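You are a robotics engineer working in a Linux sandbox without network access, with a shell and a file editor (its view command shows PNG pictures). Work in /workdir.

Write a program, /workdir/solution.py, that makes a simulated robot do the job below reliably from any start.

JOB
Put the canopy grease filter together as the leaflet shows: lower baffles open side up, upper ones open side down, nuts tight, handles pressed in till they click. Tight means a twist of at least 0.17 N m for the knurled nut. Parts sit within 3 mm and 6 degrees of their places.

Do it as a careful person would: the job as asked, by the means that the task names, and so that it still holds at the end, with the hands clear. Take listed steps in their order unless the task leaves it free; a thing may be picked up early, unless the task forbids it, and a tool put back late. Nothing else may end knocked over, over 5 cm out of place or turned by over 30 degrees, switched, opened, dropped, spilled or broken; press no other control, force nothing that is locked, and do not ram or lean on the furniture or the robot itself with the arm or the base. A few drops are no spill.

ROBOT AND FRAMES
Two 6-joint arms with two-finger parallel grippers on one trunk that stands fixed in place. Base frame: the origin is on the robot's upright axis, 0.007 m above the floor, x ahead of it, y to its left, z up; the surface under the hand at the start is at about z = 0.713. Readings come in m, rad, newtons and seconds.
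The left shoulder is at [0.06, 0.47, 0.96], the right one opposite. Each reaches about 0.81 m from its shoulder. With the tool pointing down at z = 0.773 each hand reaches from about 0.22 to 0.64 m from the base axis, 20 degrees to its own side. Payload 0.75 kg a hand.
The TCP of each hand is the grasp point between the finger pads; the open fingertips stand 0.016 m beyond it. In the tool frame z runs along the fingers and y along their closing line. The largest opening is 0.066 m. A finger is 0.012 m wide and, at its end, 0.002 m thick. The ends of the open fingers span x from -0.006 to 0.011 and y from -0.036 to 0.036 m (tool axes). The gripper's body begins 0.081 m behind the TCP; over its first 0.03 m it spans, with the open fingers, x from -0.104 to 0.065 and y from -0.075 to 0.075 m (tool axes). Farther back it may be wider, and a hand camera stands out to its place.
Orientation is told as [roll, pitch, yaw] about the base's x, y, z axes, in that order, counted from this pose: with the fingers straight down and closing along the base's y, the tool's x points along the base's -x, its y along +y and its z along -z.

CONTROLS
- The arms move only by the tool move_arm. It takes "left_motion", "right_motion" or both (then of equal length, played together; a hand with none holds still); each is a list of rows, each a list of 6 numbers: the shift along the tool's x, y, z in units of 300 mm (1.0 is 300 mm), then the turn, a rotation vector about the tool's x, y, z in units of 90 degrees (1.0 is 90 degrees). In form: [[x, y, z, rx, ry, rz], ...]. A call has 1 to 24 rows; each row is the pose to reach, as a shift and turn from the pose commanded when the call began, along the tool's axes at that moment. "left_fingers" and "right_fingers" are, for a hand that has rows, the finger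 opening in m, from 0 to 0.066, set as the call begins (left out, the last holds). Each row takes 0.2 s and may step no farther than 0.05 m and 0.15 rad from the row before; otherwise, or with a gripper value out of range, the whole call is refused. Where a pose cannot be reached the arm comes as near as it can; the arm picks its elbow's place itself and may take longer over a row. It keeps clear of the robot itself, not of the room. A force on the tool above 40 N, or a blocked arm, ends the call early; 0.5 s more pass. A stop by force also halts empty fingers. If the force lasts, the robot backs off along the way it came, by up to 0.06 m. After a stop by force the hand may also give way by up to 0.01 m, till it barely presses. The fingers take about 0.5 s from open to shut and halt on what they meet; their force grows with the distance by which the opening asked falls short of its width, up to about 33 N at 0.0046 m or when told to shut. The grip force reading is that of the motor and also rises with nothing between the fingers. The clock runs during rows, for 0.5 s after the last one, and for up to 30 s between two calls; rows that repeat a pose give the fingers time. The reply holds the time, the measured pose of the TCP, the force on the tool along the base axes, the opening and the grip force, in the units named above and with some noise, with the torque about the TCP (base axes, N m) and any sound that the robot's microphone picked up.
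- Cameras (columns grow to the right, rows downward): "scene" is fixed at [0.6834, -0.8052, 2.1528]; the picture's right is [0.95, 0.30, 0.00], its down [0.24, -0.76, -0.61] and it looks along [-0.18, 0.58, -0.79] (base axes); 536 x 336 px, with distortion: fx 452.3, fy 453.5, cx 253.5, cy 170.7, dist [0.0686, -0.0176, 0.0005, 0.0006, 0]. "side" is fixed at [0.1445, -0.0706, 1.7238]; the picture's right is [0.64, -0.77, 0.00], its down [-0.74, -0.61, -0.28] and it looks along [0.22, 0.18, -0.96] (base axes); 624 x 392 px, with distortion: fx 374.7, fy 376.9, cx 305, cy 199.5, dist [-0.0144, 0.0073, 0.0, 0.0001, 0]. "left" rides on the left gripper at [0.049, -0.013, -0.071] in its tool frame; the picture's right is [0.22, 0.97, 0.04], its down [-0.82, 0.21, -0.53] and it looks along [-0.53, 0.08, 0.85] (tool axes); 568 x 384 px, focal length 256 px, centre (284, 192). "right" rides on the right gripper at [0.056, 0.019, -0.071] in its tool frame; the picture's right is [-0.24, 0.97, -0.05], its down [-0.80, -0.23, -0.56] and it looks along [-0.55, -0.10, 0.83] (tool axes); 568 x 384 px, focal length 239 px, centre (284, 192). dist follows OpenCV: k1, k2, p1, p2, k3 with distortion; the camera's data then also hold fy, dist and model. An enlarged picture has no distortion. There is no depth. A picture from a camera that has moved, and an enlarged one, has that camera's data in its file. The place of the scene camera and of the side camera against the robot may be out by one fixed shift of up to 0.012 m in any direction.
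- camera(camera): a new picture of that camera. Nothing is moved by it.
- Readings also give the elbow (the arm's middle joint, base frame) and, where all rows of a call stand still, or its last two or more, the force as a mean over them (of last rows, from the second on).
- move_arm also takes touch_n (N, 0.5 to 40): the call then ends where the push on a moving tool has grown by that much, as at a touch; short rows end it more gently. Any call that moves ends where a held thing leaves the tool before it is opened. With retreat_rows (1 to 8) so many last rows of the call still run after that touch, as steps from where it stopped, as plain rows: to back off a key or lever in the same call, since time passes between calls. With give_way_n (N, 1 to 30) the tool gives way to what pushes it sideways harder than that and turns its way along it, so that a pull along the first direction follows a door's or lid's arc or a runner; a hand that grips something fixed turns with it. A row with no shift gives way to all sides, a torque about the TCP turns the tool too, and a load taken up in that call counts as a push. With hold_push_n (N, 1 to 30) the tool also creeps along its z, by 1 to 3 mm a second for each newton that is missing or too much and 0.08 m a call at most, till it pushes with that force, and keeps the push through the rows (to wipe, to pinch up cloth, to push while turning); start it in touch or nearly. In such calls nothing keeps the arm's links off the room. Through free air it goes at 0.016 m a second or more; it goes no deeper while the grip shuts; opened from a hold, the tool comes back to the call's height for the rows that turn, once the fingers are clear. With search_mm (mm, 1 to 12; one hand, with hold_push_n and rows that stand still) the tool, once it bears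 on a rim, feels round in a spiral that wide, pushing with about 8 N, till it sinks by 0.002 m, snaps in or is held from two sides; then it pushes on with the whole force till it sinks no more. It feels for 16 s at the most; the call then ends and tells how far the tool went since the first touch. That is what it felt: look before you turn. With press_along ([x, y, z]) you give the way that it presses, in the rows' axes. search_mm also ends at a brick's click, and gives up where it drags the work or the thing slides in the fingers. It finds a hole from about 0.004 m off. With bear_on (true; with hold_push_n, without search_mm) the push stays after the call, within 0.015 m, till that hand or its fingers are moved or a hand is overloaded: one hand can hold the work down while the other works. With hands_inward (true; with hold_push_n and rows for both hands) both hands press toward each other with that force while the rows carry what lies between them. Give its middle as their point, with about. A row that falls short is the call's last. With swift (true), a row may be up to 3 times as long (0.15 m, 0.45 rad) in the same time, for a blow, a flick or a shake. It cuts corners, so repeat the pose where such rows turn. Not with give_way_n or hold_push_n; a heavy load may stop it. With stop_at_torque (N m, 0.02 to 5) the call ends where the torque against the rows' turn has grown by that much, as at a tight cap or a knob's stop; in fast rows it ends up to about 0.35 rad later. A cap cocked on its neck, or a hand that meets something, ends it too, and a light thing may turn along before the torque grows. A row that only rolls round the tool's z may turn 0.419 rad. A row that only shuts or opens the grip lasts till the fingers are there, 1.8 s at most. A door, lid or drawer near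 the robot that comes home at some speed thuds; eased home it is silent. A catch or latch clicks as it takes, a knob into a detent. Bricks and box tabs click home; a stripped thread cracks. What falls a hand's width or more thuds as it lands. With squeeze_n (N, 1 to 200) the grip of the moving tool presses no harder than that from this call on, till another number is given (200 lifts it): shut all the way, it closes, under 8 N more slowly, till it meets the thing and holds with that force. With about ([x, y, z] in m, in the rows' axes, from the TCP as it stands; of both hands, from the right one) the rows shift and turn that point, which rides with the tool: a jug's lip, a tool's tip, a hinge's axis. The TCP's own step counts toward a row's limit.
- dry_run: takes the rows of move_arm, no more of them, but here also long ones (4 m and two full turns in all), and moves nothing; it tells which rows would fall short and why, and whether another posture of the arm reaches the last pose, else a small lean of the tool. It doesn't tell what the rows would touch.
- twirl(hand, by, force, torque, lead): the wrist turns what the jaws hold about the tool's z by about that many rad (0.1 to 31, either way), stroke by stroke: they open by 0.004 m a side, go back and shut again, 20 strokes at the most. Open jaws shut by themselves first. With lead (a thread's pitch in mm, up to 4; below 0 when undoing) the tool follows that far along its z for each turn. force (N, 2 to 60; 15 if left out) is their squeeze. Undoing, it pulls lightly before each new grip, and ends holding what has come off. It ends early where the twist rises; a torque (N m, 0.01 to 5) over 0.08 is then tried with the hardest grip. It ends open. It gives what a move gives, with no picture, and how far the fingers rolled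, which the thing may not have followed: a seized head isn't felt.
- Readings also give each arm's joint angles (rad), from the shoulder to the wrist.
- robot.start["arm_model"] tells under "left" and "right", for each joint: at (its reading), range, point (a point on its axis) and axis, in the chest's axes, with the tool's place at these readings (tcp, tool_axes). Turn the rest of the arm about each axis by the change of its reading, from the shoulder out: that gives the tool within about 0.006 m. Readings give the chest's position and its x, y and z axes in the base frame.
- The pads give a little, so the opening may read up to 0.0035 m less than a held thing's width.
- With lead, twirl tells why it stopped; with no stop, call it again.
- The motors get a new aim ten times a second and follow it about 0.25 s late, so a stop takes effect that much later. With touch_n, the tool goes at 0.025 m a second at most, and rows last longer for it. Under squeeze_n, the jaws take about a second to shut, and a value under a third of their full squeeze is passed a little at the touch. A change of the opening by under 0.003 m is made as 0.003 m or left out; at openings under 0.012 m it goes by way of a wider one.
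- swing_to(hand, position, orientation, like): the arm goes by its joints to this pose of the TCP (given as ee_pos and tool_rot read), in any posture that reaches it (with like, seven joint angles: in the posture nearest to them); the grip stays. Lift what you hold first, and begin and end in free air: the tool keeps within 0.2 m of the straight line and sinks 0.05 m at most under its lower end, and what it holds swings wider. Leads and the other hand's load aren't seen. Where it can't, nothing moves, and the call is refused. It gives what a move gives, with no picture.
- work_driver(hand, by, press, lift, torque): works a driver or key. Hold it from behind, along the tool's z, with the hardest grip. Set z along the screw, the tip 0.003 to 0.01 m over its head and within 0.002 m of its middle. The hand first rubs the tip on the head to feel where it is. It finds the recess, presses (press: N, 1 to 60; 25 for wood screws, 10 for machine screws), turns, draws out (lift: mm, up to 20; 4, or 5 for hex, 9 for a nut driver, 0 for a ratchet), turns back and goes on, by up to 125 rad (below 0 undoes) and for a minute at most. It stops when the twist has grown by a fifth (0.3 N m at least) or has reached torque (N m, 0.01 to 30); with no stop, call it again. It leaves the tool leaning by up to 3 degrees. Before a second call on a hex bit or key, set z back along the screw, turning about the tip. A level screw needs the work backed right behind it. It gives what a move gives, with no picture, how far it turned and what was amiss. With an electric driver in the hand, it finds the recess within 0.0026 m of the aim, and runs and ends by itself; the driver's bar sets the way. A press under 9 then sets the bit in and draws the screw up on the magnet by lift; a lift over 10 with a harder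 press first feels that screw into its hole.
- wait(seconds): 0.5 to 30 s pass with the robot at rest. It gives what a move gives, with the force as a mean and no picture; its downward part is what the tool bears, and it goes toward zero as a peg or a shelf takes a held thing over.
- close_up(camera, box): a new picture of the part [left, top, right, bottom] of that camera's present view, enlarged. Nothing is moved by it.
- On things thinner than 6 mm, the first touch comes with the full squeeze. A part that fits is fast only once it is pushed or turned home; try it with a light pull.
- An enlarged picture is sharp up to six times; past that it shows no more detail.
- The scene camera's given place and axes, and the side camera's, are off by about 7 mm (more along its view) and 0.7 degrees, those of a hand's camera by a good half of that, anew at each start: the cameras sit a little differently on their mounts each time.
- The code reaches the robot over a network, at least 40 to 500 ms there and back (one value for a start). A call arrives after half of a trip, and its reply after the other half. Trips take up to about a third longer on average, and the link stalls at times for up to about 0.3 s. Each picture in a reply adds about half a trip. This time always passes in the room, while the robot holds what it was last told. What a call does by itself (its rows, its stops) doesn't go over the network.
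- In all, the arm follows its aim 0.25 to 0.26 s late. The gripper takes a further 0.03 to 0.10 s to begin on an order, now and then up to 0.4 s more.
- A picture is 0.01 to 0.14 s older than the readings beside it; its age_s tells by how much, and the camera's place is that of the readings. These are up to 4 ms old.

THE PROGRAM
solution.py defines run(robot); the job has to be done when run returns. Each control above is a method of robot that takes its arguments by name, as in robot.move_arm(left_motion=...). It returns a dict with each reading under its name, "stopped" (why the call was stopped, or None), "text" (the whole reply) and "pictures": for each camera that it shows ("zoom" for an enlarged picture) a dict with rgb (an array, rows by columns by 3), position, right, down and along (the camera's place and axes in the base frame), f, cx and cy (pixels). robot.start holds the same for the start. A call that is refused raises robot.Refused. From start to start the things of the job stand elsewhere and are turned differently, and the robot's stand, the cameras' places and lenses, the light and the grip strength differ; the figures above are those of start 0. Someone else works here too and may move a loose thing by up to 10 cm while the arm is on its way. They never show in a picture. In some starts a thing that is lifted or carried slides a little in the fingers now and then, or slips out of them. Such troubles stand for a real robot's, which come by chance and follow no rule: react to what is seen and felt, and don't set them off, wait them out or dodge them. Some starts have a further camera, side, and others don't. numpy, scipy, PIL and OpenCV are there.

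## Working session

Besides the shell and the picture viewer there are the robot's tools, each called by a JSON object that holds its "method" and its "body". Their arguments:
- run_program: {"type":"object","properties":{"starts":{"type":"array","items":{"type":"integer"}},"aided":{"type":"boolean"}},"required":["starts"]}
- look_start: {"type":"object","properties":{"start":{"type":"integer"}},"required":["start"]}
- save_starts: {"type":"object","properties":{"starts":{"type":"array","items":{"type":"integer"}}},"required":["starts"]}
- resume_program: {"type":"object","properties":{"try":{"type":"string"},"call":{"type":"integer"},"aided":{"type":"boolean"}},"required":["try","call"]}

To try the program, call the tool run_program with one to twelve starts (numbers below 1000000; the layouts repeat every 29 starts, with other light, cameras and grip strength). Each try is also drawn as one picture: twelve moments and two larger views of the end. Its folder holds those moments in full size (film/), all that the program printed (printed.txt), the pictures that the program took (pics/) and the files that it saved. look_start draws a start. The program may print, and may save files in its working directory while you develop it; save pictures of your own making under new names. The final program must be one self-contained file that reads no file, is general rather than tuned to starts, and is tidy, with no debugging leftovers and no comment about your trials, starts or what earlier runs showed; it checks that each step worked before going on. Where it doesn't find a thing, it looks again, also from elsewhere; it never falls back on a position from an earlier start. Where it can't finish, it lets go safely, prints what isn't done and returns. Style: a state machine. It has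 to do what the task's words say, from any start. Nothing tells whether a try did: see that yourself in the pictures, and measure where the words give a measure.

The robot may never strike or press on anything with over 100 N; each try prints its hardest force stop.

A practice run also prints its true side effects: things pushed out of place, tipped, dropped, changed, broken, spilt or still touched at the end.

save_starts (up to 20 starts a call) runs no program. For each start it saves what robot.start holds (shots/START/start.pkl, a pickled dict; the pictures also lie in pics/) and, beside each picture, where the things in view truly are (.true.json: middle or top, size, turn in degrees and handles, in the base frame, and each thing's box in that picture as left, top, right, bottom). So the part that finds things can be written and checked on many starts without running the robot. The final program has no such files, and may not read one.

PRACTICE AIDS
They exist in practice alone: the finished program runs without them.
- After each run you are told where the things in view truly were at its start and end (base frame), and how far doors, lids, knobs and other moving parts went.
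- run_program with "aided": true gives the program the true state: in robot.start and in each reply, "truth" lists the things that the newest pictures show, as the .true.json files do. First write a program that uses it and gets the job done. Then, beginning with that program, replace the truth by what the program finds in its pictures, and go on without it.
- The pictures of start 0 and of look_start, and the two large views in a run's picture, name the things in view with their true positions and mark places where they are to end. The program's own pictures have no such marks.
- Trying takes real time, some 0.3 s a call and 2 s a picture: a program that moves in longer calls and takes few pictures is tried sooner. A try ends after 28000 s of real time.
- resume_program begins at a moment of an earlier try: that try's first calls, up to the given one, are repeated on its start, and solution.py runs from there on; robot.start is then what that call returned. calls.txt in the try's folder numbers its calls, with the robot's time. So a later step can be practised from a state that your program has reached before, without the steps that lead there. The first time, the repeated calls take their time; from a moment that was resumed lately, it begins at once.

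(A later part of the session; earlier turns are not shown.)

View /workdir/tmp/a.png

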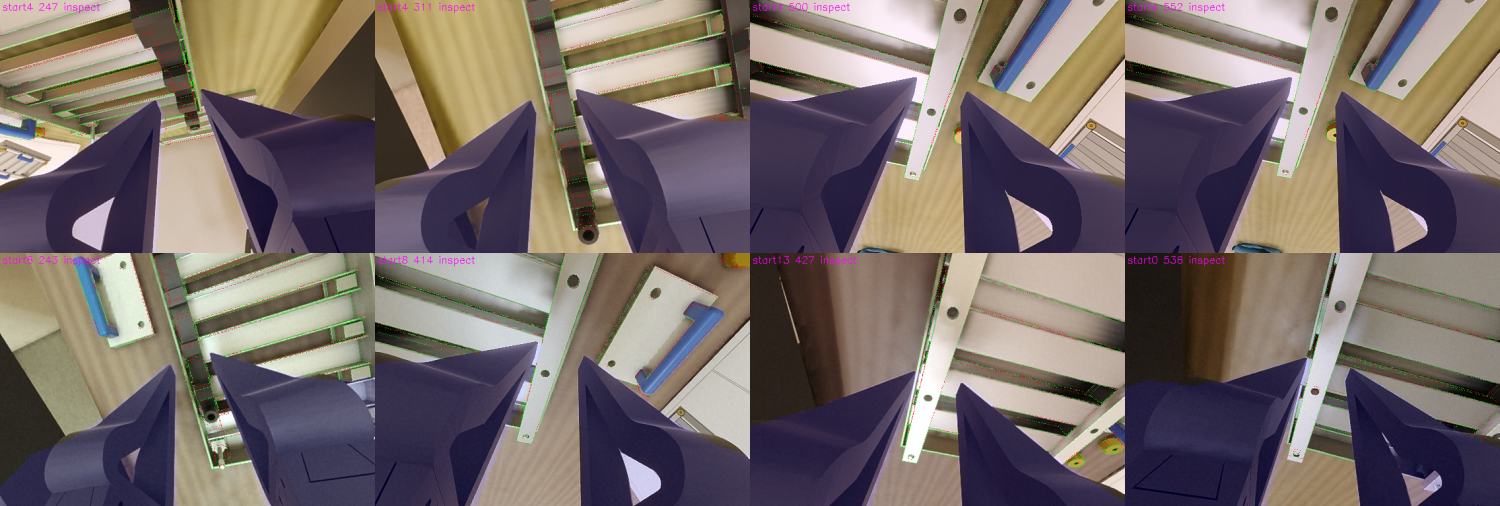

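```bash
cd /workdir && ls && wc -l src/*.py && cat mk.sh e5.py && cat src/10_geom.py src/20_shape.py src/30_parts.py
```

```text
dev_head.py
dev_tail.py
dims.pkl
e0.py
e3.py
e4.py
e5.py
e6.py
e7.py
e8.py
ed.py
fitdims.py
lb.sh
lg.sh
lib0.py
mk.sh
mkx.sh
mont.py
old
pics
resume.txt
runs
shots
show.py
showlog.py
solution.py
src
start0
sv.py
t13.py
t14.py
t15.py
t16.py
t17.py
t18.py
t19.py
t20.py
t21.py
t22.py
t23.py
t24.py
t25.py
t26.py
t27.py
t28.py
t29.py
t30.py
t31.py
t32.py
t33.py
t34.py
t35.py
t36.py
tmp
xarm.py
xbase.py
xck.py
xdims.py
xdrop.py
xfr.py
xkin.py
xpl.py
xplot.py
xrev.py
xv.py
   121 src/10_geom.py
   139 src/20_shape.py
    92 src/30_parts.py
   305 src/40_vision.py
   166 src/50_find.py
   234 src/55_table.py
   299 src/60_arm.py
   165 src/70_survey.py
   185 src/75_plan.py
    89 src/80_handle.py
   232 src/85_fit.py
   213 src/90_job.py
  2240 total
cat dev_head.py src/*.py dev_tail.py e0.py "$@" > solution.py
def main(robot):
    J, state = begin(robot)
    J.__dict__.setdefault('setbacks', 0); J.__dict__.setdefault('moves', 0); J.views = J.views or []
    out = []
    while state:
        try: state = state()
        except (Trouble, robot.Refused) as t:
            out.append('%d %s' % (DEV['n'], ('DROP ' + J.part.kind) if 'slipped' in str(t) else str(t)[4:44])); state = J.after(t)
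            if len(out) > 14 or J.setbacks > 4: state = J.report
        if state and state.__name__ in ('choose', 'review'): snap(); checkpoint(J, state)
    builtins.print('; '.join(out)); builtins.print('FITTED', len(J.table.fitted))
import collections
import copy
import functools
import itertools

import cv2
import numpy as np
from scipy.linalg import block_diag
from scipy.spatial.transform import Rotation

cv2.setNumThreads(1)

MM = 0.001
DEG = np.pi / 180
UP = np.array([0.0, 0.0, 1.0])
RANDOM = np.random.default_rng(0)


# ---------------------------------------------------------------------------
# Rigid motions. A pose is a 4 x 4 matrix; a step is a shift and a rotation
# vector, both along the base axes, about the pose's own origin.
# ---------------------------------------------------------------------------

def turn(vector):
    vector = np.asarray(vector, float)
    return cv2.Rodrigues(vector)[0] if vector.ndim == 1 else Rotation.from_rotvec(vector).as_matrix()


def turn_vector(matrix):
    return Rotation.from_matrix(matrix).as_rotvec()


def rot_x(angle):
    return turn(np.multiply.outer(angle, [1, 0, 0]))


def rot_y(angle):
    return turn(np.multiply.outer(angle, [0, 1, 0]))


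def rot_z(angle):
    return turn(np.multiply.outer(angle, [0, 0, 1]))


def pose(position=(0, 0, 0), rotation=np.eye(3)):
    result = np.zeros((*np.broadcast_shapes(np.shape(position)[:-1], np.shape(rotation)[:-2]), 4, 4))
    result[..., :3, :3], result[..., :3, 3], result[..., 3, 3] = rotation, position, 1
    return result


def inv(place):
    return pose(-place[:3, :3].T @ place[:3, 3], place[:3, :3].T)


def apply(place, points):
    return np.asarray(points, float) @ place[:3, :3].T + place[:3, 3]


def carried(places, points):
    """The points as each of many poses would carry them."""
    return np.asarray(points) @ places[..., :3, :3].swapaxes(-1, -2) + places[..., None, :3, 3]


def stepped(place, step):
    return pose(place[:3, 3] + step[:3], turn(step[3:]) @ place[:3, :3])


def step_between(start, end):
    return np.r_[end[:3, 3] - start[:3, 3], turn_vector(end[:3, :3] @ start[:3, :3].T)]


def shifted(place, shift):
    return pose(place[:3, 3] + shift, place[:3, :3])


def raised(place, height):
    return shifted(place, height * UP)


def heading(place):
    return np.arctan2(place[1, 0], place[0, 0])


def levelled(rotation):
    """The nearest rotation that has one of its axes upright."""
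    axis = np.abs(rotation[2]).argmax()
    lean = cross(rotation[:, axis] * np.sign(rotation[2, axis]), UP)
    return turn(unit(lean) * np.arcsin(norm(lean))) @ rotation


def wrap(angle, period=2 * np.pi):
    return (angle + period / 2) % period - period / 2


def norm(vectors):
    return np.sqrt((np.asarray(vectors) ** 2).sum(-1))


def unit(vectors):
    return vectors / np.maximum(norm(vectors), 1e-12)[..., None]


def cross(a, b):
    return np.stack([a[..., 1] * b[..., 2] - a[..., 2] * b[..., 1],
                     a[..., 2] * b[..., 0] - a[..., 0] * b[..., 2],
                     a[..., 0] * b[..., 1] - a[..., 1] * b[..., 0]], -1)


def lever(offset):
    """Maps a step about one point to the same motion told about point + offset."""
    x, y, z = offset
    result = np.eye(6)
    result[:3, 3:] = [[0, z, -y], [-z, 0, x], [y, -x, 0]]
    return result


def spread(shift_mm, turn_deg, axes=None):
    """Covariance of a step, from its standard deviations along the given axes."""
    sigma = np.r_[np.ones(3) * shift_mm * MM, np.ones(3) * turn_deg * DEG]
    root = np.kron(np.eye(2), np.eye(3) if axes is None else axes) * sigma
    return root @ root.T


# ---------------------------------------------------------------------------
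# Shapes: unions of convex prisms, with sample points along their real edges.
# ---------------------------------------------------------------------------

class Prism:
    """A convex outline (mm, counter-clockwise) drawn out along one axis; it may taper to another."""

    def __init__(self, outline, low, high, axis=2, smooth=False, taper=None):
        order = [(axis + 1) % 3, (axis + 2) % 3, axis]
        bottom, top = np.zeros((2, len(outline), 3))
        bottom[:, order] = np.c_[np.array(outline), np.full(len(outline), low)] * MM
        top[:, order] = np.c_[np.array(outline if taper is None else taper), np.full(len(outline), high)] * MM
        cap = np.eye(3)[axis]
        sides = unit(cross(np.roll(bottom, -1, 0) - bottom, top - bottom))
        self.corners = np.r_[bottom, top]
        self.bounds = self.corners.min(0), self.corners.max(0)
        self.normals = np.r_[sides, [cap, -cap]]
        self.offsets = np.r_[(sides * bottom).sum(1), high * MM, -low * MM]
        self.square = np.abs(self.normals).max(1).min() > 0.9999
        self.edges = []
        for i, side in enumerate(sides):
            j = (i + 1) % len(sides)
            self.edges += [(bottom[i], bottom[j], side, -cap, False),
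                           (top[i], top[j], side, cap, False),
                           (bottom[i], top[i], side, sides[i - 1], smooth)]

    def contains(self, points):
        return (points @ self.normals.T < self.offsets).all(-1)


def box(x, y, z):
    (x0, x1), (y0, y1) = sorted(x), sorted(y)
    return Prism([(x0, y0), (x1, y0), (x1, y1), (x0, y1)], *sorted(z))


def circle(x, y, radius, count):
    angles = (np.arange(count) + 0.5) * 2 * np.pi / count
    radius = radius * 1.5 / (0.5 + np.cos(np.pi / count))
    return np.c_[x + radius * np.cos(angles), y + radius * np.sin(angles)]


def cylinder(x, y, radius, z, count=12):
    return Prism(circle(x, y, radius, count), *z, smooth=True)


def hole(x, y, radius, z, facing=1):
    rim = np.c_[circle(x, y, radius, 12), np.full(12, z)] * MM
    inward = unit(np.array([x, y, z]) * MM - (rim + np.roll(rim, -1, 0)) / 2)
    return [(a, b, facing * UP, unit(facing * UP + 0.01 * side), False)
            for a, b, side in zip(rim, np.roll(rim, -1, 0), inward)]


def tooth(middle, width, low, high, bevel):
    left, right = middle - width / 2, middle + width / 2
    return np.array([(left, low), (right, low), (right, high - bevel), (right - bevel, high),
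                     (left + bevel, high), (left, high - bevel)])


def chamfered(x, y, cut):
    (x0, x1), (y0, y1) = x, y
    return [(x0 + cut, y0), (x1 - cut, y0), (x1, y0 + cut), (x1, y1 - cut),
            (x1 - cut, y1), (x0 + cut, y1), (x0, y1 - cut), (x0, y0 + cut)]


class Shape:
    """A rounded shape shows no edges but its silhouette; the bulk is what a hand has to keep clear of."""

    def __init__(self, solids, holes=(), spacing=1.5 * MM, rounded=False, bulk=None):
        self.solids = solids
        corners = np.concatenate([s.corners for s in solids])
        self.low, self.high = corners.min(0), corners.max(0)
        self.corners = np.array(list(itertools.product(*zip(self.low, self.high))))
        self.boxes = np.float32([s.bounds for s in solids])
        self.bulk = np.float32([s.bounds for s in bulk] if bulk else [(self.low, self.high)])
        edges = [e for s in solids for e in s.edges]
        solid_edges = len(edges)
        edges += [e for rim in holes for e in rim]
        start, end, first, second, smooth = map(np.array, zip(*edges))
        counts = np.maximum(1, np.round(norm(end - start) / spacing)).astype(int)
        edge = np.repeat(np.arange(len(edges)), counts)
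        share = np.concatenate([(np.arange(n) + 0.5) / n for n in counts])
        points = start[edge] + share[:, None] * (end - start)[edge]
        along = unit(end - start)[edge]
        real = (edge >= solid_edges) | self.creased(points, first[edge], cross(along, first[edge]))
        self.edge, self.share = edge[real], share[real]
        self.start, self.end = start, end
        self.points, self.along = points[real], along[real]
        self.first, self.second, self.smooth = first[self.edge], second[self.edge], smooth[self.edge] | rounded

    def creased(self, points, u, v):
        """False where the union of the solids is flat or closed round an edge."""
        angles = (np.arange(16) + 0.5) * np.pi / 8
        ring = points[:, None] + 0.1 * MM * (np.cos(angles)[:, None] * u[:, None]
                                             + np.sin(angles)[:, None] * v[:, None])
        inside = np.zeros(ring.shape[:2], bool)
        for solid, (low, high) in zip(self.solids, self.boxes):
            near = ((points > low - MM) & (points < high + MM)).all(1)
            inside[near] |= solid.contains(ring[near])
        return inside.sum(1) % 8 != 0

    def hides(self, points, eye):
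        """Which points are hidden from the eye; all in the shape's own axes."""
        hidden = np.zeros(len(points), bool)
        rays = unit(eye - points) + 1e-9
        points = points + 0.4 * MM * rays
        a, b = (self.low - points) / rays, (self.high - points) / rays
        near = np.flatnonzero(np.maximum(np.minimum(a, b).max(1), 0) < np.maximum(a, b).min(1))
        if not len(near):
            return hidden
        points, rays = points[near], rays[near]
        enter, leave = np.float32(0), np.float32(9)
        for k, (start, ray) in enumerate(zip(points.T.astype(np.float32), rays.T.astype(np.float32))):
            a, b = (self.boxes[:, :, k].T[:, :, None] - start) / ray
            enter, leave = np.maximum(enter, np.minimum(a, b)), np.minimum(leave, np.maximum(a, b))
        for solid, struck in zip(self.solids, leave - enter > 0.1 * MM):
            index = np.flatnonzero(struck)
            if len(index) and not solid.square:
                rate = rays[index] @ solid.normals.T
                reach = (solid.offsets - points[index] @ solid.normals.T) / rate
                depth = np.where(rate > 0, reach, 9).min(1) - np.where(rate < 0, reach, 0).max(1)
                index = index[depth > 0.1 * MM]
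            hidden[near[index]] = True
        return hidden

    def distance(self, points):
        """How far points lie from the bulk; below zero inside."""
        def from_box(points, low, high):
            x, y, z = (np.maximum(low[k] - points[..., k], points[..., k] - high[k]) for k in range(3))
            outside = np.sqrt(np.maximum(x, 0) ** 2 + np.maximum(y, 0) ** 2 + np.maximum(z, 0) ** 2)
            return outside + np.minimum(np.maximum(np.maximum(x, y), z), 0)

        result = from_box(points, self.low, self.high)
        near = result < 25 * MM
        if len(self.bulk) > 1 and near.any():
            points = points[near]
            result[near] = np.min([from_box(points, *bounds) for bounds in self.bulk], 0)
        return result


# ---------------------------------------------------------------------------
# The kit, in mm. Each part has its origin under its middle and its length
# along x; the frame has its baffles along x.
# ---------------------------------------------------------------------------

SIDES = (-1, 1)
PITCH = 48
STUD_X, STUD_Y, STUD_TOP = 85, 125, 50.5
PIN_X = 35


def frame_shape():
    main, details, rows = [], [], []
    for a in SIDES:
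        main += [box((a * 100, a * 97), (-142, 142), (0, 27.7)), box((-100, 100), (a * 142, a * 139), (0, 27.7)),
                 box((a * 73, a * 100), (-142, 142), (0, 2)), box((-100, 100), (a * 118, a * 142), (0, 2))]
        main += [cylinder(a * STUD_X, b * STUD_Y, 3, (16, STUD_TOP - 1)) for b in SIDES]
        details += [cylinder(a * STUD_X, b * STUD_Y, 6.1, (2, 16)) for b in SIDES]
        details += [Prism(tooth((k - 2.5) * PITCH, 16.4, 2, 15.2, 2), *sorted((a * 76, a * 94)), axis=0)
                    for k in range(6)]
        rows.append(box((a * 76, a * 94), (-130, 130), (0, 15.2)))
    return Shape(main + details, bulk=main + rows)


def baffle_shape():
    wall = np.array([(13.9, 0.3), (14.75, 0.3), (15, 14), (13.9, 14)])
    return Shape([box((-96.2, 96.2), (-13.9, 13.9), (0.3, 1.1))] + [Prism(wall[::a] * [a, 1], -96.2, 96.2, axis=0) for a in SIDES])


def comb_shape():
    teeth = [Prism(tooth((k - 2) * PITCH, 16.4, 4, 17.6, 2)[::-1, ::-1], -9, 9, axis=1) for k in range(5)]
    sleeves = [cylinder(a * STUD_Y, 0, 7.8, (4, 18), 16) for a in SIDES]
    return Shape([box((-137, 137), (-9, 9), (0, 4)), *teeth, *sleeves],
                 [hole(a * STUD_Y, 0, 4.1, 18) for a in SIDES])


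def strip_shape():
    return Shape([box((-137, 137), (-9, 9), (0, 8))],
                 [hole(a * x, 0, radius, 8) for a in SIDES for x, radius in ((STUD_Y, 3.75), (PIN_X, 3.5))])


def nut_shape():
    return Shape([cylinder(0, 0, 11.2, (0, 11.8), 24)], [hole(0, 0, 3.25, 11.8)], 0.8 * MM)


def handle_shape():
    bar = Prism(chamfered((-5, 5), (17.5, 27.5), 1.2), -40.2, 40.2, axis=0)
    posts = [Prism(chamfered((a * PIN_X - 5, a * PIN_X + 5), (-5, 5), 0.4), 0, 19) for a in SIDES]
    pins = [cylinder(a * PIN_X, 0, 2.9, (-6, 0)) for a in SIDES]
    return Shape([bar, *posts, *pins], spacing=MM, rounded=True, bulk=[bar, *posts, *pins])


def block_shape():
    return Shape([box((-50, 50), (-30, 30), (0, 10))], [hole(a * PIN_X, b * 18, 4, 10) for a in SIDES for b in SIDES])


def finger_shape(opening, sections):
    """Both fingers in the tool's axes; a section gives z, the ends in x, and the faces in y."""
    def outline(section, side):
        _, x0, x1, *faces = section
        y0, y1 = sorted(side * (y + opening / 2 / MM) for y in faces)
        return [(x0, y0), (x1, y0), (x1, y1), (x0, y1)]

    return Shape([Prism(outline(back, side), back[0], front[0], taper=outline(front, side))
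                  for side in SIDES for front, back in zip(sections, sections[1:])], spacing=0.7 * MM, rounded=True)


FINGER = [(16, -1.5, 8.45, -0.08, 1.6), (-30, -17.75, 17.3, 4.4, 22.4), (-43, -22.5, 22, 5.5, 28),
          (-52, -26, 29, 6, 30), (-81, -36, 29, 7, 36)]

SHAPES = {"frame": frame_shape(), "baffle": baffle_shape(), "comb": comb_shape(), "strip": strip_shape(),
          "nut": nut_shape(), "handle": handle_shape(), "block": block_shape()}

UPSIDE_DOWN = pose([0, 0, 14 * MM], rot_x(np.pi))


def seat_at(x, y, z, degrees=0):
    return pose(np.array([x, y, z]) * MM, rot_z(degrees * DEG))


# The leaflet's steps. Over its seat, a part meets its guides at the entry height, is held down to the
# release height, and counts as being in when it is seen below the last height.
Step = collections.namedtuple("Step", "name kind seats entry release allowance")
STEPS = [Step(name, kind, seats, *np.multiply(heights, MM)) for name, kind, seats, heights in (
    ("lower baffles", "baffle", [seat_at(0, k * PITCH, 3) for k in range(-2, 3)], (25, 1, 7)),
    ("combs", "comb", [seat_at(a * STUD_X, 0, 17, 90) for a in SIDES], (34, 5, 5)),
    ("upper baffles", "baffle", [seat_at(0, (k + 0.5) * PITCH, 21) @ UPSIDE_DOWN for k in range(-2, 2)], (14, 0, 4.5)),
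    ("clamp strips", "strip", [seat_at(a * STUD_X, 0, 35, 90) for a in SIDES], (16, 1, 3.5)),
    ("nuts", "nut", [seat_at(a * STUD_X, b * STUD_Y, 44) for a in SIDES for b in SIDES], (7.5, 7, 10.5)),
    ("handles", "handle", [seat_at(a * STUD_X, 0, 43, 90) for a in SIDES], (6.5, 2.5, 5)))]
```

```bash
cd /workdir && cat src/40_vision.py src/50_find.py
```

```text
# ---------------------------------------------------------------------------
# Vision: the edges of the shapes are fitted to the edges in the pictures.
# ---------------------------------------------------------------------------

class Body:
    def __init__(self, kind, place, shape=None):
        self.kind, self.shape, self.pose = kind, shape or SHAPES[kind], place
        self.riders = {}

    def move_to(self, place):
        self.pose = place
        for rider, seat in self.riders.items():
            rider.pose = place @ seat

    @property
    def middle(self):
        return apply(self.pose, (self.shape.low + self.shape.high) / 2)

    @property
    def core(self):
        """Points along the body's middle line."""
        half = (self.shape.high[0] - self.shape.low[0]) / 2 - 6 * MM
        return self.middle + np.outer(np.linspace(-half, half, int(half / (4 * MM)) + 1), self.pose[:3, 0])

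    @property
    def corners(self):
        return apply(self.pose, self.shape.corners)

    @property
    def skin(self):
        """Points along the long edges of the box round the body."""
        return np.concatenate(np.linspace(self.corners[:4], self.corners[4:], len(self.core) + 1))

    @property
    def upright(self):
        return self.pose[2, 2] > 0.7

    def top_near(self, point):
        skin = self.skin
        apart = np.abs((skin - point) @ self.pose[:3, 0])
        return skin[apart < apart.min() + 10 * MM, 2].max()

    def distance(self, points):
        return self.shape.distance(apply(inv(self.pose), points))


def resting(kind, roll, pitch=0.0, height=0.0):
    """The pose of a part that lies so over the origin, with its lowest corner at this height."""
    body = Body(kind, pose(rotation=rot_y(pitch) @ rot_x(roll)))
    return shifted(body.pose, -np.r_[body.middle[:2], body.corners[:, 2].min() - height])


class View:
    """A picture without distortion and the pose of the camera that took it."""

    def __init__(self, picture, place=None):
        self.rgb = np.ascontiguousarray(picture["rgb"])
        self.focal = picture["f"]
        self.centre = np.array([picture["cx"], picture["cy"]]) - 0.5
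        self.size = np.array(self.rgb.shape[1::-1])
        self.pose = camera_pose(picture) if place is None else place
        self.free = np.ones(self.rgb.shape[:2], np.uint8)
        self.tone = np.log(cv2.GaussianBlur(self.rgb.astype(np.float32), (0, 0), 0.6) + 25)
        self.edges = self.distances = None

    def project(self, points):
        local = (points - self.pose[:3, 3]) @ self.pose[:3, :3]
        return self.centre + self.focal * local[..., :2] / np.maximum(local[..., 2:], 0.005)

    def rays(self, pixels):
        local = (np.asarray(pixels) - self.centre) / self.focal
        return local @ self.pose[:3, :2].T + self.pose[:3, 2]

    def on_level(self, pixels, height):
        rays = self.rays(pixels)
        return self.pose[:3, 3] + rays * (height - self.pose[2, 3]) / np.minimum(rays[..., 2:], -1e-3)

    def shows(self, pixels, margin=3):
        inside = ((pixels >= margin) & (pixels <= self.size - 1 - margin)).all(-1)
        column, row = np.clip(pixels[inside], 0, self.size - 1).astype(int).T
        inside[inside] = self.free[row, column] > 0
        return inside

    def sample(self, pixels, image=None):
        pixels = pixels.astype(np.float32)
        return cv2.remap(self.tone if image is None else image, pixels[..., 0], pixels[..., 1],
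                         cv2.INTER_LINEAR, borderMode=cv2.BORDER_REPLICATE)

    def gradient(self, points, directions):
        """How far each point's picture moves along a direction, per metre that it is shifted."""
        local = (points - self.pose[:3, 3]) @ self.pose[:3, :3]
        slope = np.c_[directions, -(directions * local[:, :2]).sum(1) / local[:, 2]]
        return (slope * self.focal / local[:, 2:]) @ self.pose[:3, :3].T


def camera_pose(picture):
    u, _, v = np.linalg.svd(np.c_[picture["right"], picture["down"], picture["along"]])
    return pose(picture["position"], u @ v)


class Outline:
    """Points on the edges of a body that a view should show, and what it shows near them."""

    def __init__(self, view, body, others=(), gap=4.0, margin=3):
        self.view, self.body = view, body
        shape = body.shape
        eye = apply(inv(body.pose), view.pose[:3, 3])
        sight = eye - shape.points
        first = np.einsum("ij,ij->i", sight, shape.first) > 0
        second = np.einsum("ij,ij->i", sight, shape.second) > 0
        index = np.flatnonzero(np.where(shape.smooth, first ^ second, first | second))
        pixels = view.project(apply(body.pose, shape.points[index]))
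        shown = view.shows(pixels, margin)
        index, pixels = index[shown], pixels[shown]
        run = view.project(apply(body.pose, shape.points[index] + 1.5 * MM * shape.along[index])) - pixels
        kept = np.flatnonzero(np.diff(np.cumsum(np.minimum(norm(run), gap)) // gap, prepend=0) > 0)
        kept = kept[~shape.hides(shape.points[index[kept]], eye)]
        for other in others:
            if other is not body and len(kept):
                back = inv(other.pose)
                points = apply(back @ body.pose, shape.points[index[kept]])
                kept = kept[~other.shape.hides(points, apply(back, view.pose[:3, 3]))]
        self.index, self.pixels = index[kept], pixels[kept]
        self.local = shape.points[self.index]
        self.run = unit(run[kept])
        self.across = self.run[:, ::-1] * [1, -1]
        self.rim = (first ^ second)[self.index]

    def __len__(self):
        return len(self.index)

    def search(self, reach):
        """Finds the contrast steps within so many pixels across each point."""
        steps = np.arange(-reach - 2, reach + 3.0)
        line = self.pixels[:, None] + steps[:, None] * self.across[:, None]
        profile = sum(self.view.sample(line + k * self.run[:, None]) for k in (-1.5, 0, 1.5)) / 3
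        change = profile[:, 2:] - profile[:, :-2]
        grey = change.mean(2, keepdims=True)
        contrast = np.sqrt(grey[..., 0] ** 2 + 2 * ((change - grey) ** 2).sum(2))
        before, here, after = contrast[:, :-2], contrast[:, 1:-1], contrast[:, 2:]
        peak = (here > before) & (here >= after)
        self.found = steps[2:-2] + np.where(peak, 0.5 * (after - before) / (2 * here - before - after + 1e-9), 0)
        self.strength = peak * np.clip((here - 0.02) / (here + 0.06), 0, 1)
        return self

    def residuals(self, sigma):
        """Weights, distances to the edges found, and their slopes for a step about the base's origin."""
        points = apply(self.body.pose, self.local)
        moved = ((self.view.project(points) - self.pixels) * self.across).sum(1)
        distance = self.found - moved[:, None]
        vote = self.strength * np.exp(-0.5 * (distance / sigma) ** 2)
        total = vote.sum(1)
        slope = self.view.gradient(points, self.across)
        return total / (total + 0.25), (vote * distance).sum(1) / (total + 1e-9), np.c_[slope, cross(points, slope)]

    def support(self, sigma=1.0):
        """For each point, how well the picture bears it out (0 to 1)."""
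        if not len(self):
            return np.zeros(0)
        self.search(int(2 * sigma) + 1)
        return (np.minimum(2 * self.strength, 1) * np.exp(-0.5 * (self.found / sigma) ** 2)).max(1)


class Unknown:
    """Views or bodies that may be off by one common step about a pivot."""

    def __init__(self, members, covariance, pivot=None):
        self.members = members if isinstance(members, list) else [members]
        self.pivot = np.array(self.members[0].pose[:3, 3] if pivot is None else pivot)
        self.prior = self.covariance = covariance
        self.total = np.zeros(6)

    def move(self, step):
        motion = stepped(pose(self.pivot), step) @ pose(-self.pivot)
        for member in self.members:
            member.pose = motion @ member.pose
        self.pivot = self.pivot + step[:3]
        self.total = self.total + step

    def slopes(self, outline, slopes):
        sign = (outline.body in self.members) - (outline.view in self.members)
        return sign * slopes @ lever(-self.pivot)


def fit(views, bodies, unknowns, others=(), sigmas=(4, 2, 1, 0.7), gap=4.0):
    """Moves the unknowns till the bodies' edges lie on those in the views."""
    others = list(dict.fromkeys([*bodies, *others]))
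    size = 6 * len(unknowns)
    prior = np.zeros((size, size))
    for k, unknown in enumerate(unknowns):
        prior[6 * k:6 * k + 6, 6 * k:6 * k + 6] = np.linalg.inv(unknown.prior)
    for sigma in sigmas:
        outlines = [Outline(v, b, others, max(gap, 1.5 * sigma)) for v in views for b in bodies]
        outlines = [o.search(int(2.5 * sigma) + 1) for o in outlines if len(o)]
        for _ in range(5):
            matrix, pull = prior.copy(), -prior @ np.concatenate([u.total for u in unknowns])
            for outline in outlines:
                weight, distance, slopes = outline.residuals(sigma)
                slopes = np.concatenate([u.slopes(outline, slopes) for u in unknowns], 1)
                weighted = slopes.T * weight / (2 * sigma) ** 2
                matrix += weighted @ slopes
                pull += weighted @ distance
            for unknown, step in zip(unknowns, np.linalg.solve(matrix, pull).reshape(-1, 6)):
                unknown.move(1.3 * step)
    covariance = np.linalg.inv(matrix)
    for k, unknown in enumerate(unknowns):
        unknown.covariance = covariance[6 * k:6 * k + 6, 6 * k:6 * k + 6]


def agreement(views, bodies, others=(), sigma=1.0):
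    """Share of the bodies' edges that the views bear out, and the number of points tried."""
    others = list(dict.fromkeys([*bodies, *others]))
    support = np.concatenate([Outline(v, b, others).support(sigma) for v in views for b in bodies])
    return support.sum() / (len(support) + 3), len(support)


def edge_distances(view):
    """At half size and for eight directions: how many pixels away the nearest such edge is."""
    if view.distances is None:
        tone = cv2.resize(view.tone, None, fx=0.5, fy=0.5, interpolation=cv2.INTER_AREA)
        grey = tone.mean(2, keepdims=True)
        tone = 1000 * (grey + 2 * (tone - grey))
        dx, dy = cv2.Sobel(tone, -1, 1, 0), cv2.Sobel(tone, -1, 0, 1)
        edges = cv2.Canny(dx.astype(np.int16), dy.astype(np.int16), 250, 500, L2gradient=True) > 0
        edges &= view.free[::2, ::2][:edges.shape[0], :edges.shape[1]] > 0
        sector = np.arctan2(2 * (dx * dy).sum(2), (dx * dx - dy * dy).sum(2)) * 4 / np.pi
        view.distances = np.array([
            cv2.distanceTransform(np.uint8(~(edges & (np.abs(wrap(sector - k, 8)) < 1))), cv2.DIST_L2, 3)
            for k in range(8)]) * 2
    return view.distances


def hunt(views, bodies, unknown, others=(), tries=1500):
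    """Coarse search over all that the unknown may be off by; returns the best few steps."""
    others = list(dict.fromkeys([*bodies, *others]))
    random = np.random.default_rng(0)
    outlines = [o for o in (Outline(v, b, others, 6.0) for v in views for b in bodies) if len(o)]
    if not outlines:
        return [np.zeros(6)]
    stride = sum(map(len, outlines)) // 160 + 1
    terms = []
    for outline in outlines:
        view, points = outline.view, apply(outline.body.pose, outline.local[::stride])
        sector = np.round(np.arctan2(*outline.across[::stride].T[::-1]) * 8 / np.pi).astype(int) % 8
        slopes = [unknown.slopes(outline, np.c_[np.tile(axis, (len(points), 1)), cross(points, axis)])
                  for axis in view.pose[:3, :3].T]
        terms.append((view, sector, apply(inv(view.pose), points).T.astype(np.float32), np.float32(slopes)))

    def score(steps, blur):
        total = 0
        for view, sector, local, slopes in terms:
            x, y, z = local[:, :, None] + slopes @ steps.T.astype(np.float32)
            scale = np.float32(view.focal / 2) / np.maximum(z, np.float32(0.005))
            distances = edge_distances(view)
            column = (x * scale + np.float32(view.centre[0] / 2 + 0.25)).astype(np.int32)
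            row = (y * scale + np.float32(view.centre[1] / 2 + 0.25)).astype(np.int32)
            inside = (column >= 0) & (column < distances.shape[2] - 1) & (row >= 0) & (row < distances.shape[1] - 1)
            column, row = column * inside, row * inside
            inside &= view.free[2 * row, 2 * column] > 0
            near = 1 / (1 + (distances[sector[:, None], row, column] / np.float32(blur)) ** 2)
            total = total + np.where(inside, near, np.float32(0.4)).sum(0)
        return total

    root = np.linalg.cholesky(unknown.prior)
    motion = np.concatenate([(v.focal * (s[:2] - s[2] * (p[:2] / p[2])[..., None]) / p[2][:, None]).reshape(-1, 6)
                             for v, _, p, s in terms]) @ root
    sway, axes = np.linalg.eigh(2 * motion.T @ motion / len(motion))
    sway = np.sqrt(np.maximum(sway, 1e-9))
    draws = random.normal(size=(tries, 6)) * 1.2
    draws[0] = 0
    blur = max(sway.max() / 4, 3.0)
    while True:
        merit = score(draws @ axes.T @ root.T, blur) - 0.5 * (draws ** 2).sum(1)
        best = []
        for _ in range(12):
            best.append(draws[merit.argmax()])
            merit[norm((draws - best[-1]) * sway) < max(blur, 4)] -= 1000
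        if blur < 1.6:
            return [root @ axes @ draw for draw in best[:3]]
        draws = np.repeat(best, 40, 0) + random.normal(size=(480, 6)) * np.minimum(0.5, 0.6 * blur / sway)
        draws[::40] = best
        blur *= 0.75


def locate(views, bodies, unknown, others=(), tries=1500, keep=2):
    """Coarse search and fit in one; returns the agreement and the number of points behind it."""
    poses, pivot = [m.pose for m in unknown.members], unknown.pivot
    results = []
    for step in hunt(views, bodies, unknown, others, tries)[:keep]:
        for member, place in zip(unknown.members, poses):
            member.pose = place
        unknown.pivot, unknown.total = pivot, np.zeros(6)
        unknown.move(step)
        fit(views, bodies, [unknown], others, (2.5, 1.2), 7.0)
        share = agreement(views, bodies, others)[0]
        results.append((share, [m.pose for m in unknown.members], unknown.pivot, unknown.total))
        if share > 0.7:
            break
    _, poses, unknown.pivot, unknown.total = max(results, key=lambda result: result[0])
    for member, place in zip(unknown.members, poses):
        member.pose = place
    fit(views, bodies, [unknown], others, (0.8,))
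    return agreement(views, bodies, others)


# ---------------------------------------------------------------------------
# Finding parts. The edges of many views are laid onto level planes, where
# those of that height add up; matches in them are then tried on the views.
# ---------------------------------------------------------------------------

CELL = 1.5 * MM


def edge_pixels(view):
    """The view's edge pixels, the direction in which each edge runs, and its strength."""
    if view.edges is None:
        grey = view.tone.mean(2, keepdims=True)
        tone = cv2.GaussianBlur(1000 * (grey + 2 * (view.tone - grey)), (0, 0), 0.7)
        dx, dy = cv2.Scharr(tone, -1, 1, 0, scale=0.25), cv2.Scharr(tone, -1, 0, 1, scale=0.25)
        edges = cv2.Canny(dx.astype(np.int16), dy.astype(np.int16), 150, 300, L2gradient=True)
        found = np.nonzero(edges * view.free)
        sine, cosine = (cv2.GaussianBlur(x.sum(2), (0, 0), 1.2)[found] for x in (2 * dx * dy, dx * dx - dy * dy))
        angle, size = np.arctan2(sine, cosine) / 2, np.hypot(sine, cosine) ** 0.5
        view.edges = np.c_[found[::-1]], np.c_[-np.sin(angle), np.cos(angle)], size / (size + 200)
    return view.edges


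class Evidence:
    def __init__(self, views, low, high, level):
        self.low, self.planes = np.asarray(low), {}
        self.size = ((np.asarray(high) - self.low) / CELL / 4).astype(int) * 4
        grid = np.stack(np.meshgrid(*[np.arange(1.5, n, 4) for n in self.size]), -1) * CELL + self.low
        grid = np.dstack([grid, np.full(grid.shape[:2], level + 10 * MM)])
        cover, records = 0, []
        for view in views:
            cover = cover + sharpness(view.pose, view.focal, grid) * view.shows(view.project(grid), 0)
            pixels, run, strength = edge_pixels(view)
            points = view.on_level(pixels, level)
            run = (view.on_level(pixels + run / np.abs(run).max(1, keepdims=True), level) - points) @ [1, 1j, 0]
            vote = strength * sharpness(view.pose, view.focal, points) * np.minimum(np.abs(run) / CELL, 3) * np.exp(2j * np.angle(run))
            records.append((points, (view.pose[:3, 3] - points) / (view.pose[2, 3] - level), vote))
        self.points, self.rise, self.votes = map(np.concatenate, zip(*records))
        self.cover = cv2.resize(np.float32(cover), tuple(self.size))

    def cells(self, points):
        column, row = np.moveaxis(np.clip((points[..., :2] - self.low) / CELL + 0.5, 0, self.size - 1).astype(int), -1, 0)
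        return row * self.size[0] + column

    def plane(self, height):
        """Per cell, the mean edge at this height, as a complex number at twice the edge's angle."""
        key = round((height - self.points[0, 2]) / (2 * MM))
        if key not in self.planes:
            cells = self.cells(self.points + key * 2 * MM * self.rise)
            total = np.dstack([np.bincount(cells, part, self.size.prod()).reshape(self.size[::-1])
                               for part in (self.votes.real, self.votes.imag)]).astype(np.float32)
            total[[0, -1]] = total[:, [0, -1]] = 0
            self.planes[key] = cv2.GaussianBlur(total, (0, 0), 1.0) * 2.5 / (self.cover[..., None] + 0.1)
        return self.planes[key]

    def matches(self, body, count):
        """The best merits and places for a body, which is given as it lies but at x = y = 0."""
        shape = body.shape
        points, along = apply(body.pose, shape.points), shape.along @ body.pose[:3, :3].T
        up = body.pose[2, :3]
        shown = (np.abs(along[:, 2]) < 0.5) & ((shape.first @ up > 0.1) != (shape.second @ up > 0.1))
        shown |= np.minimum(shape.first @ up, shape.second @ up) > 0.99
        shown &= ~shape.hides(shape.points, 9 * up)
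        points, angles = points[shown], np.angle(along[shown] @ [1, 1j, 0])
        flat = points @ [1, 1j, 0]
        weights = np.where(np.abs(np.cos(angles)) < 0.7, 2.5 if np.ptp(points[:, 0]) > 0.15 else 1, 1)
        order = np.argsort(np.angle(flat - flat.mean()))
        chosen = order[np.searchsorted(np.cumsum(weights[order]), (np.arange(90) + 0.5) / 90 * weights.sum())]

        def merit(origins, yaws, chosen):
            total = 0
            for k in chosen:
                spot = origins + flat[k] * yaws
                cells = self.cells(np.stack([spot.real, spot.imag], -1))
                edge = self.plane(points[k, 2]).view(np.complex64).ravel()[cells]
                total = total + np.clip((edge * (yaws * yaws * np.exp(2j * angles[k])).conj()).real, -0.1, 0.5)
            return total / len(chosen)

        origins, yaws = [], []
        for anchor in chosen[7::15]:
            plane = cv2.GaussianBlur(self.plane(points[anchor, 2]), (0, 0), 1.0).view(np.complex64)[..., 0]
            rows, columns = np.nonzero(np.abs(self.plane(points[anchor, 2]).view(np.complex64)[..., 0]) > 0.3)
            for side in SIDES:
                yaws.append(side * np.exp(1j * (np.angle(plane[rows, columns]) / 2 - angles[anchor])))
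                origins.append(self.low @ [1, 1j] + (columns + 1j * rows) * CELL - flat[anchor] * yaws[-1])
        origins, yaws = np.concatenate(origins), np.concatenate(yaws)
        best = np.argsort(-merit(origins, yaws, chosen[::5]))[:3000]
        origins, yaws = origins[best], yaws[best]
        merits = merit(origins, yaws, chosen)
        places = []
        while len(places) < count and len(merits) and merits.max() > 0.15:
            k = merits.argmax()
            places.append((merits[k], pose((origins[k].real, origins[k].imag, 0), rot_z(np.angle(yaws[k]))) @ body.pose))
            apart = (origins + flat.mean() * yaws - origins[k] - flat.mean() * yaws[k]) / yaws[k]
            merits[(np.abs(apart.real) < 0.4 * np.ptp(points[:, 0])) & (np.abs(apart.imag) < 6 * MM)] = 0
        return places


def sharpness(camera, focal, points):
    """From 0 to 1: how finely a camera shows a level surface at these points."""
    sight = camera[..., :3, 3] - points
    grain = norm(sight) ** 2 / np.maximum(sight[..., 2], MM) / focal
    return 1 / (1 + (grain / (1.5 * MM)) ** 3)


def best_views(views, body, count=5):
    points = apply(body.pose, body.shape.points[::len(body.shape.points) // 40])
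    worth = np.array([(sharpness(view.pose, view.focal, points) * view.shows(view.project(points))).mean() for view in views])
    return [views[k] for k in np.argsort(-worth)[:count] if worth[k] > max(0.1, 0.3 * worth.max())]


def tinted(view, kind):
    """For handles, the view with all but blue left out."""
    if kind != "handle":
        return view
    if not hasattr(view, "blue"):
        view.blue = copy.copy(view)
        view.blue.tone = np.dstack([np.clip(view.tone[..., 2] - view.tone[..., 0], 0.15, 0.6)] * 3)
        view.blue.edges = view.blue.distances = None
    view.blue.pose = view.pose
    return view.blue


def coverage(views, points):
    """For each point, by how many sharp views it is shown."""
    return sum((sharpness(view.pose, view.focal, points) * view.shows(view.project(points), 8) for view in views),
               np.zeros(len(points)))


def unexplained(view, bodies):
    """The view without the edges that these bodies account for."""
    pixels, run, strength = edge_pixels(view)
    known = np.zeros((*view.free.shape, 2), np.float32)
    for outline in (Outline(view, body, gap=3.0) for body in bodies):
        column, row = np.round(outline.pixels).astype(int).T
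        known[row, column] = ((outline.run @ [[1], [1j]]) ** 2).view(float)
    known = cv2.blur(known, (5, 5))[pixels[:, 1], pixels[:, 0]] @ [25, 25j]
    new = (known.conj() * (run @ [1, 1j]) ** 2).real < 0.9
    result = copy.copy(view)
    result.edges = pixels[new], run[new], strength[new]
    return result


def likeness(views, body, others, sigma=1.3):
    """From 0 to 1: how well the views bear out both the long and the short edges of a body."""
    outlines = [Outline(tinted(view, body.kind), body, others) for view in views]
    support = np.concatenate([outline.support(sigma) for outline in outlines])
    along = np.abs(body.shape.along[np.concatenate([outline.index for outline in outlines])])
    return np.sqrt(np.prod([support[group].sum() / (group.sum() + 2) for group in (along[:, :2] > 0.7).T]))


def relief(view, baffle, others):
    """How unevenly a baffle's top is shaded when seen from the side; None if the view can't tell."""
    x, y = np.meshgrid(np.arange(-80, 81, 8) * MM, np.arange(-10, 11) * MM)
    top = apply(baffle.pose, np.dstack([x, y, np.full(x.shape, baffle.shape.high[2] * baffle.upright)]))
    pixels, eye = view.project(top), view.pose[:3, 3]
    shown = view.shows(pixels)
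    for other in others:
        back = inv(other.pose)
        shown &= ~other.shape.hides(apply(back, top.reshape(-1, 3) - 2 * MM * UP), apply(back, eye)).reshape(x.shape)
    _, aside, above = apply(inv(baffle.pose), eye)
    if shown.all(0).sum() < 5 or not 0.4 < abs(aside / above) < 1.7:
        return None
    profile = view.sample(pixels[:, shown.all(0)]).mean(2)
    return np.ptp(np.median(profile - profile.mean(0), 1))
```

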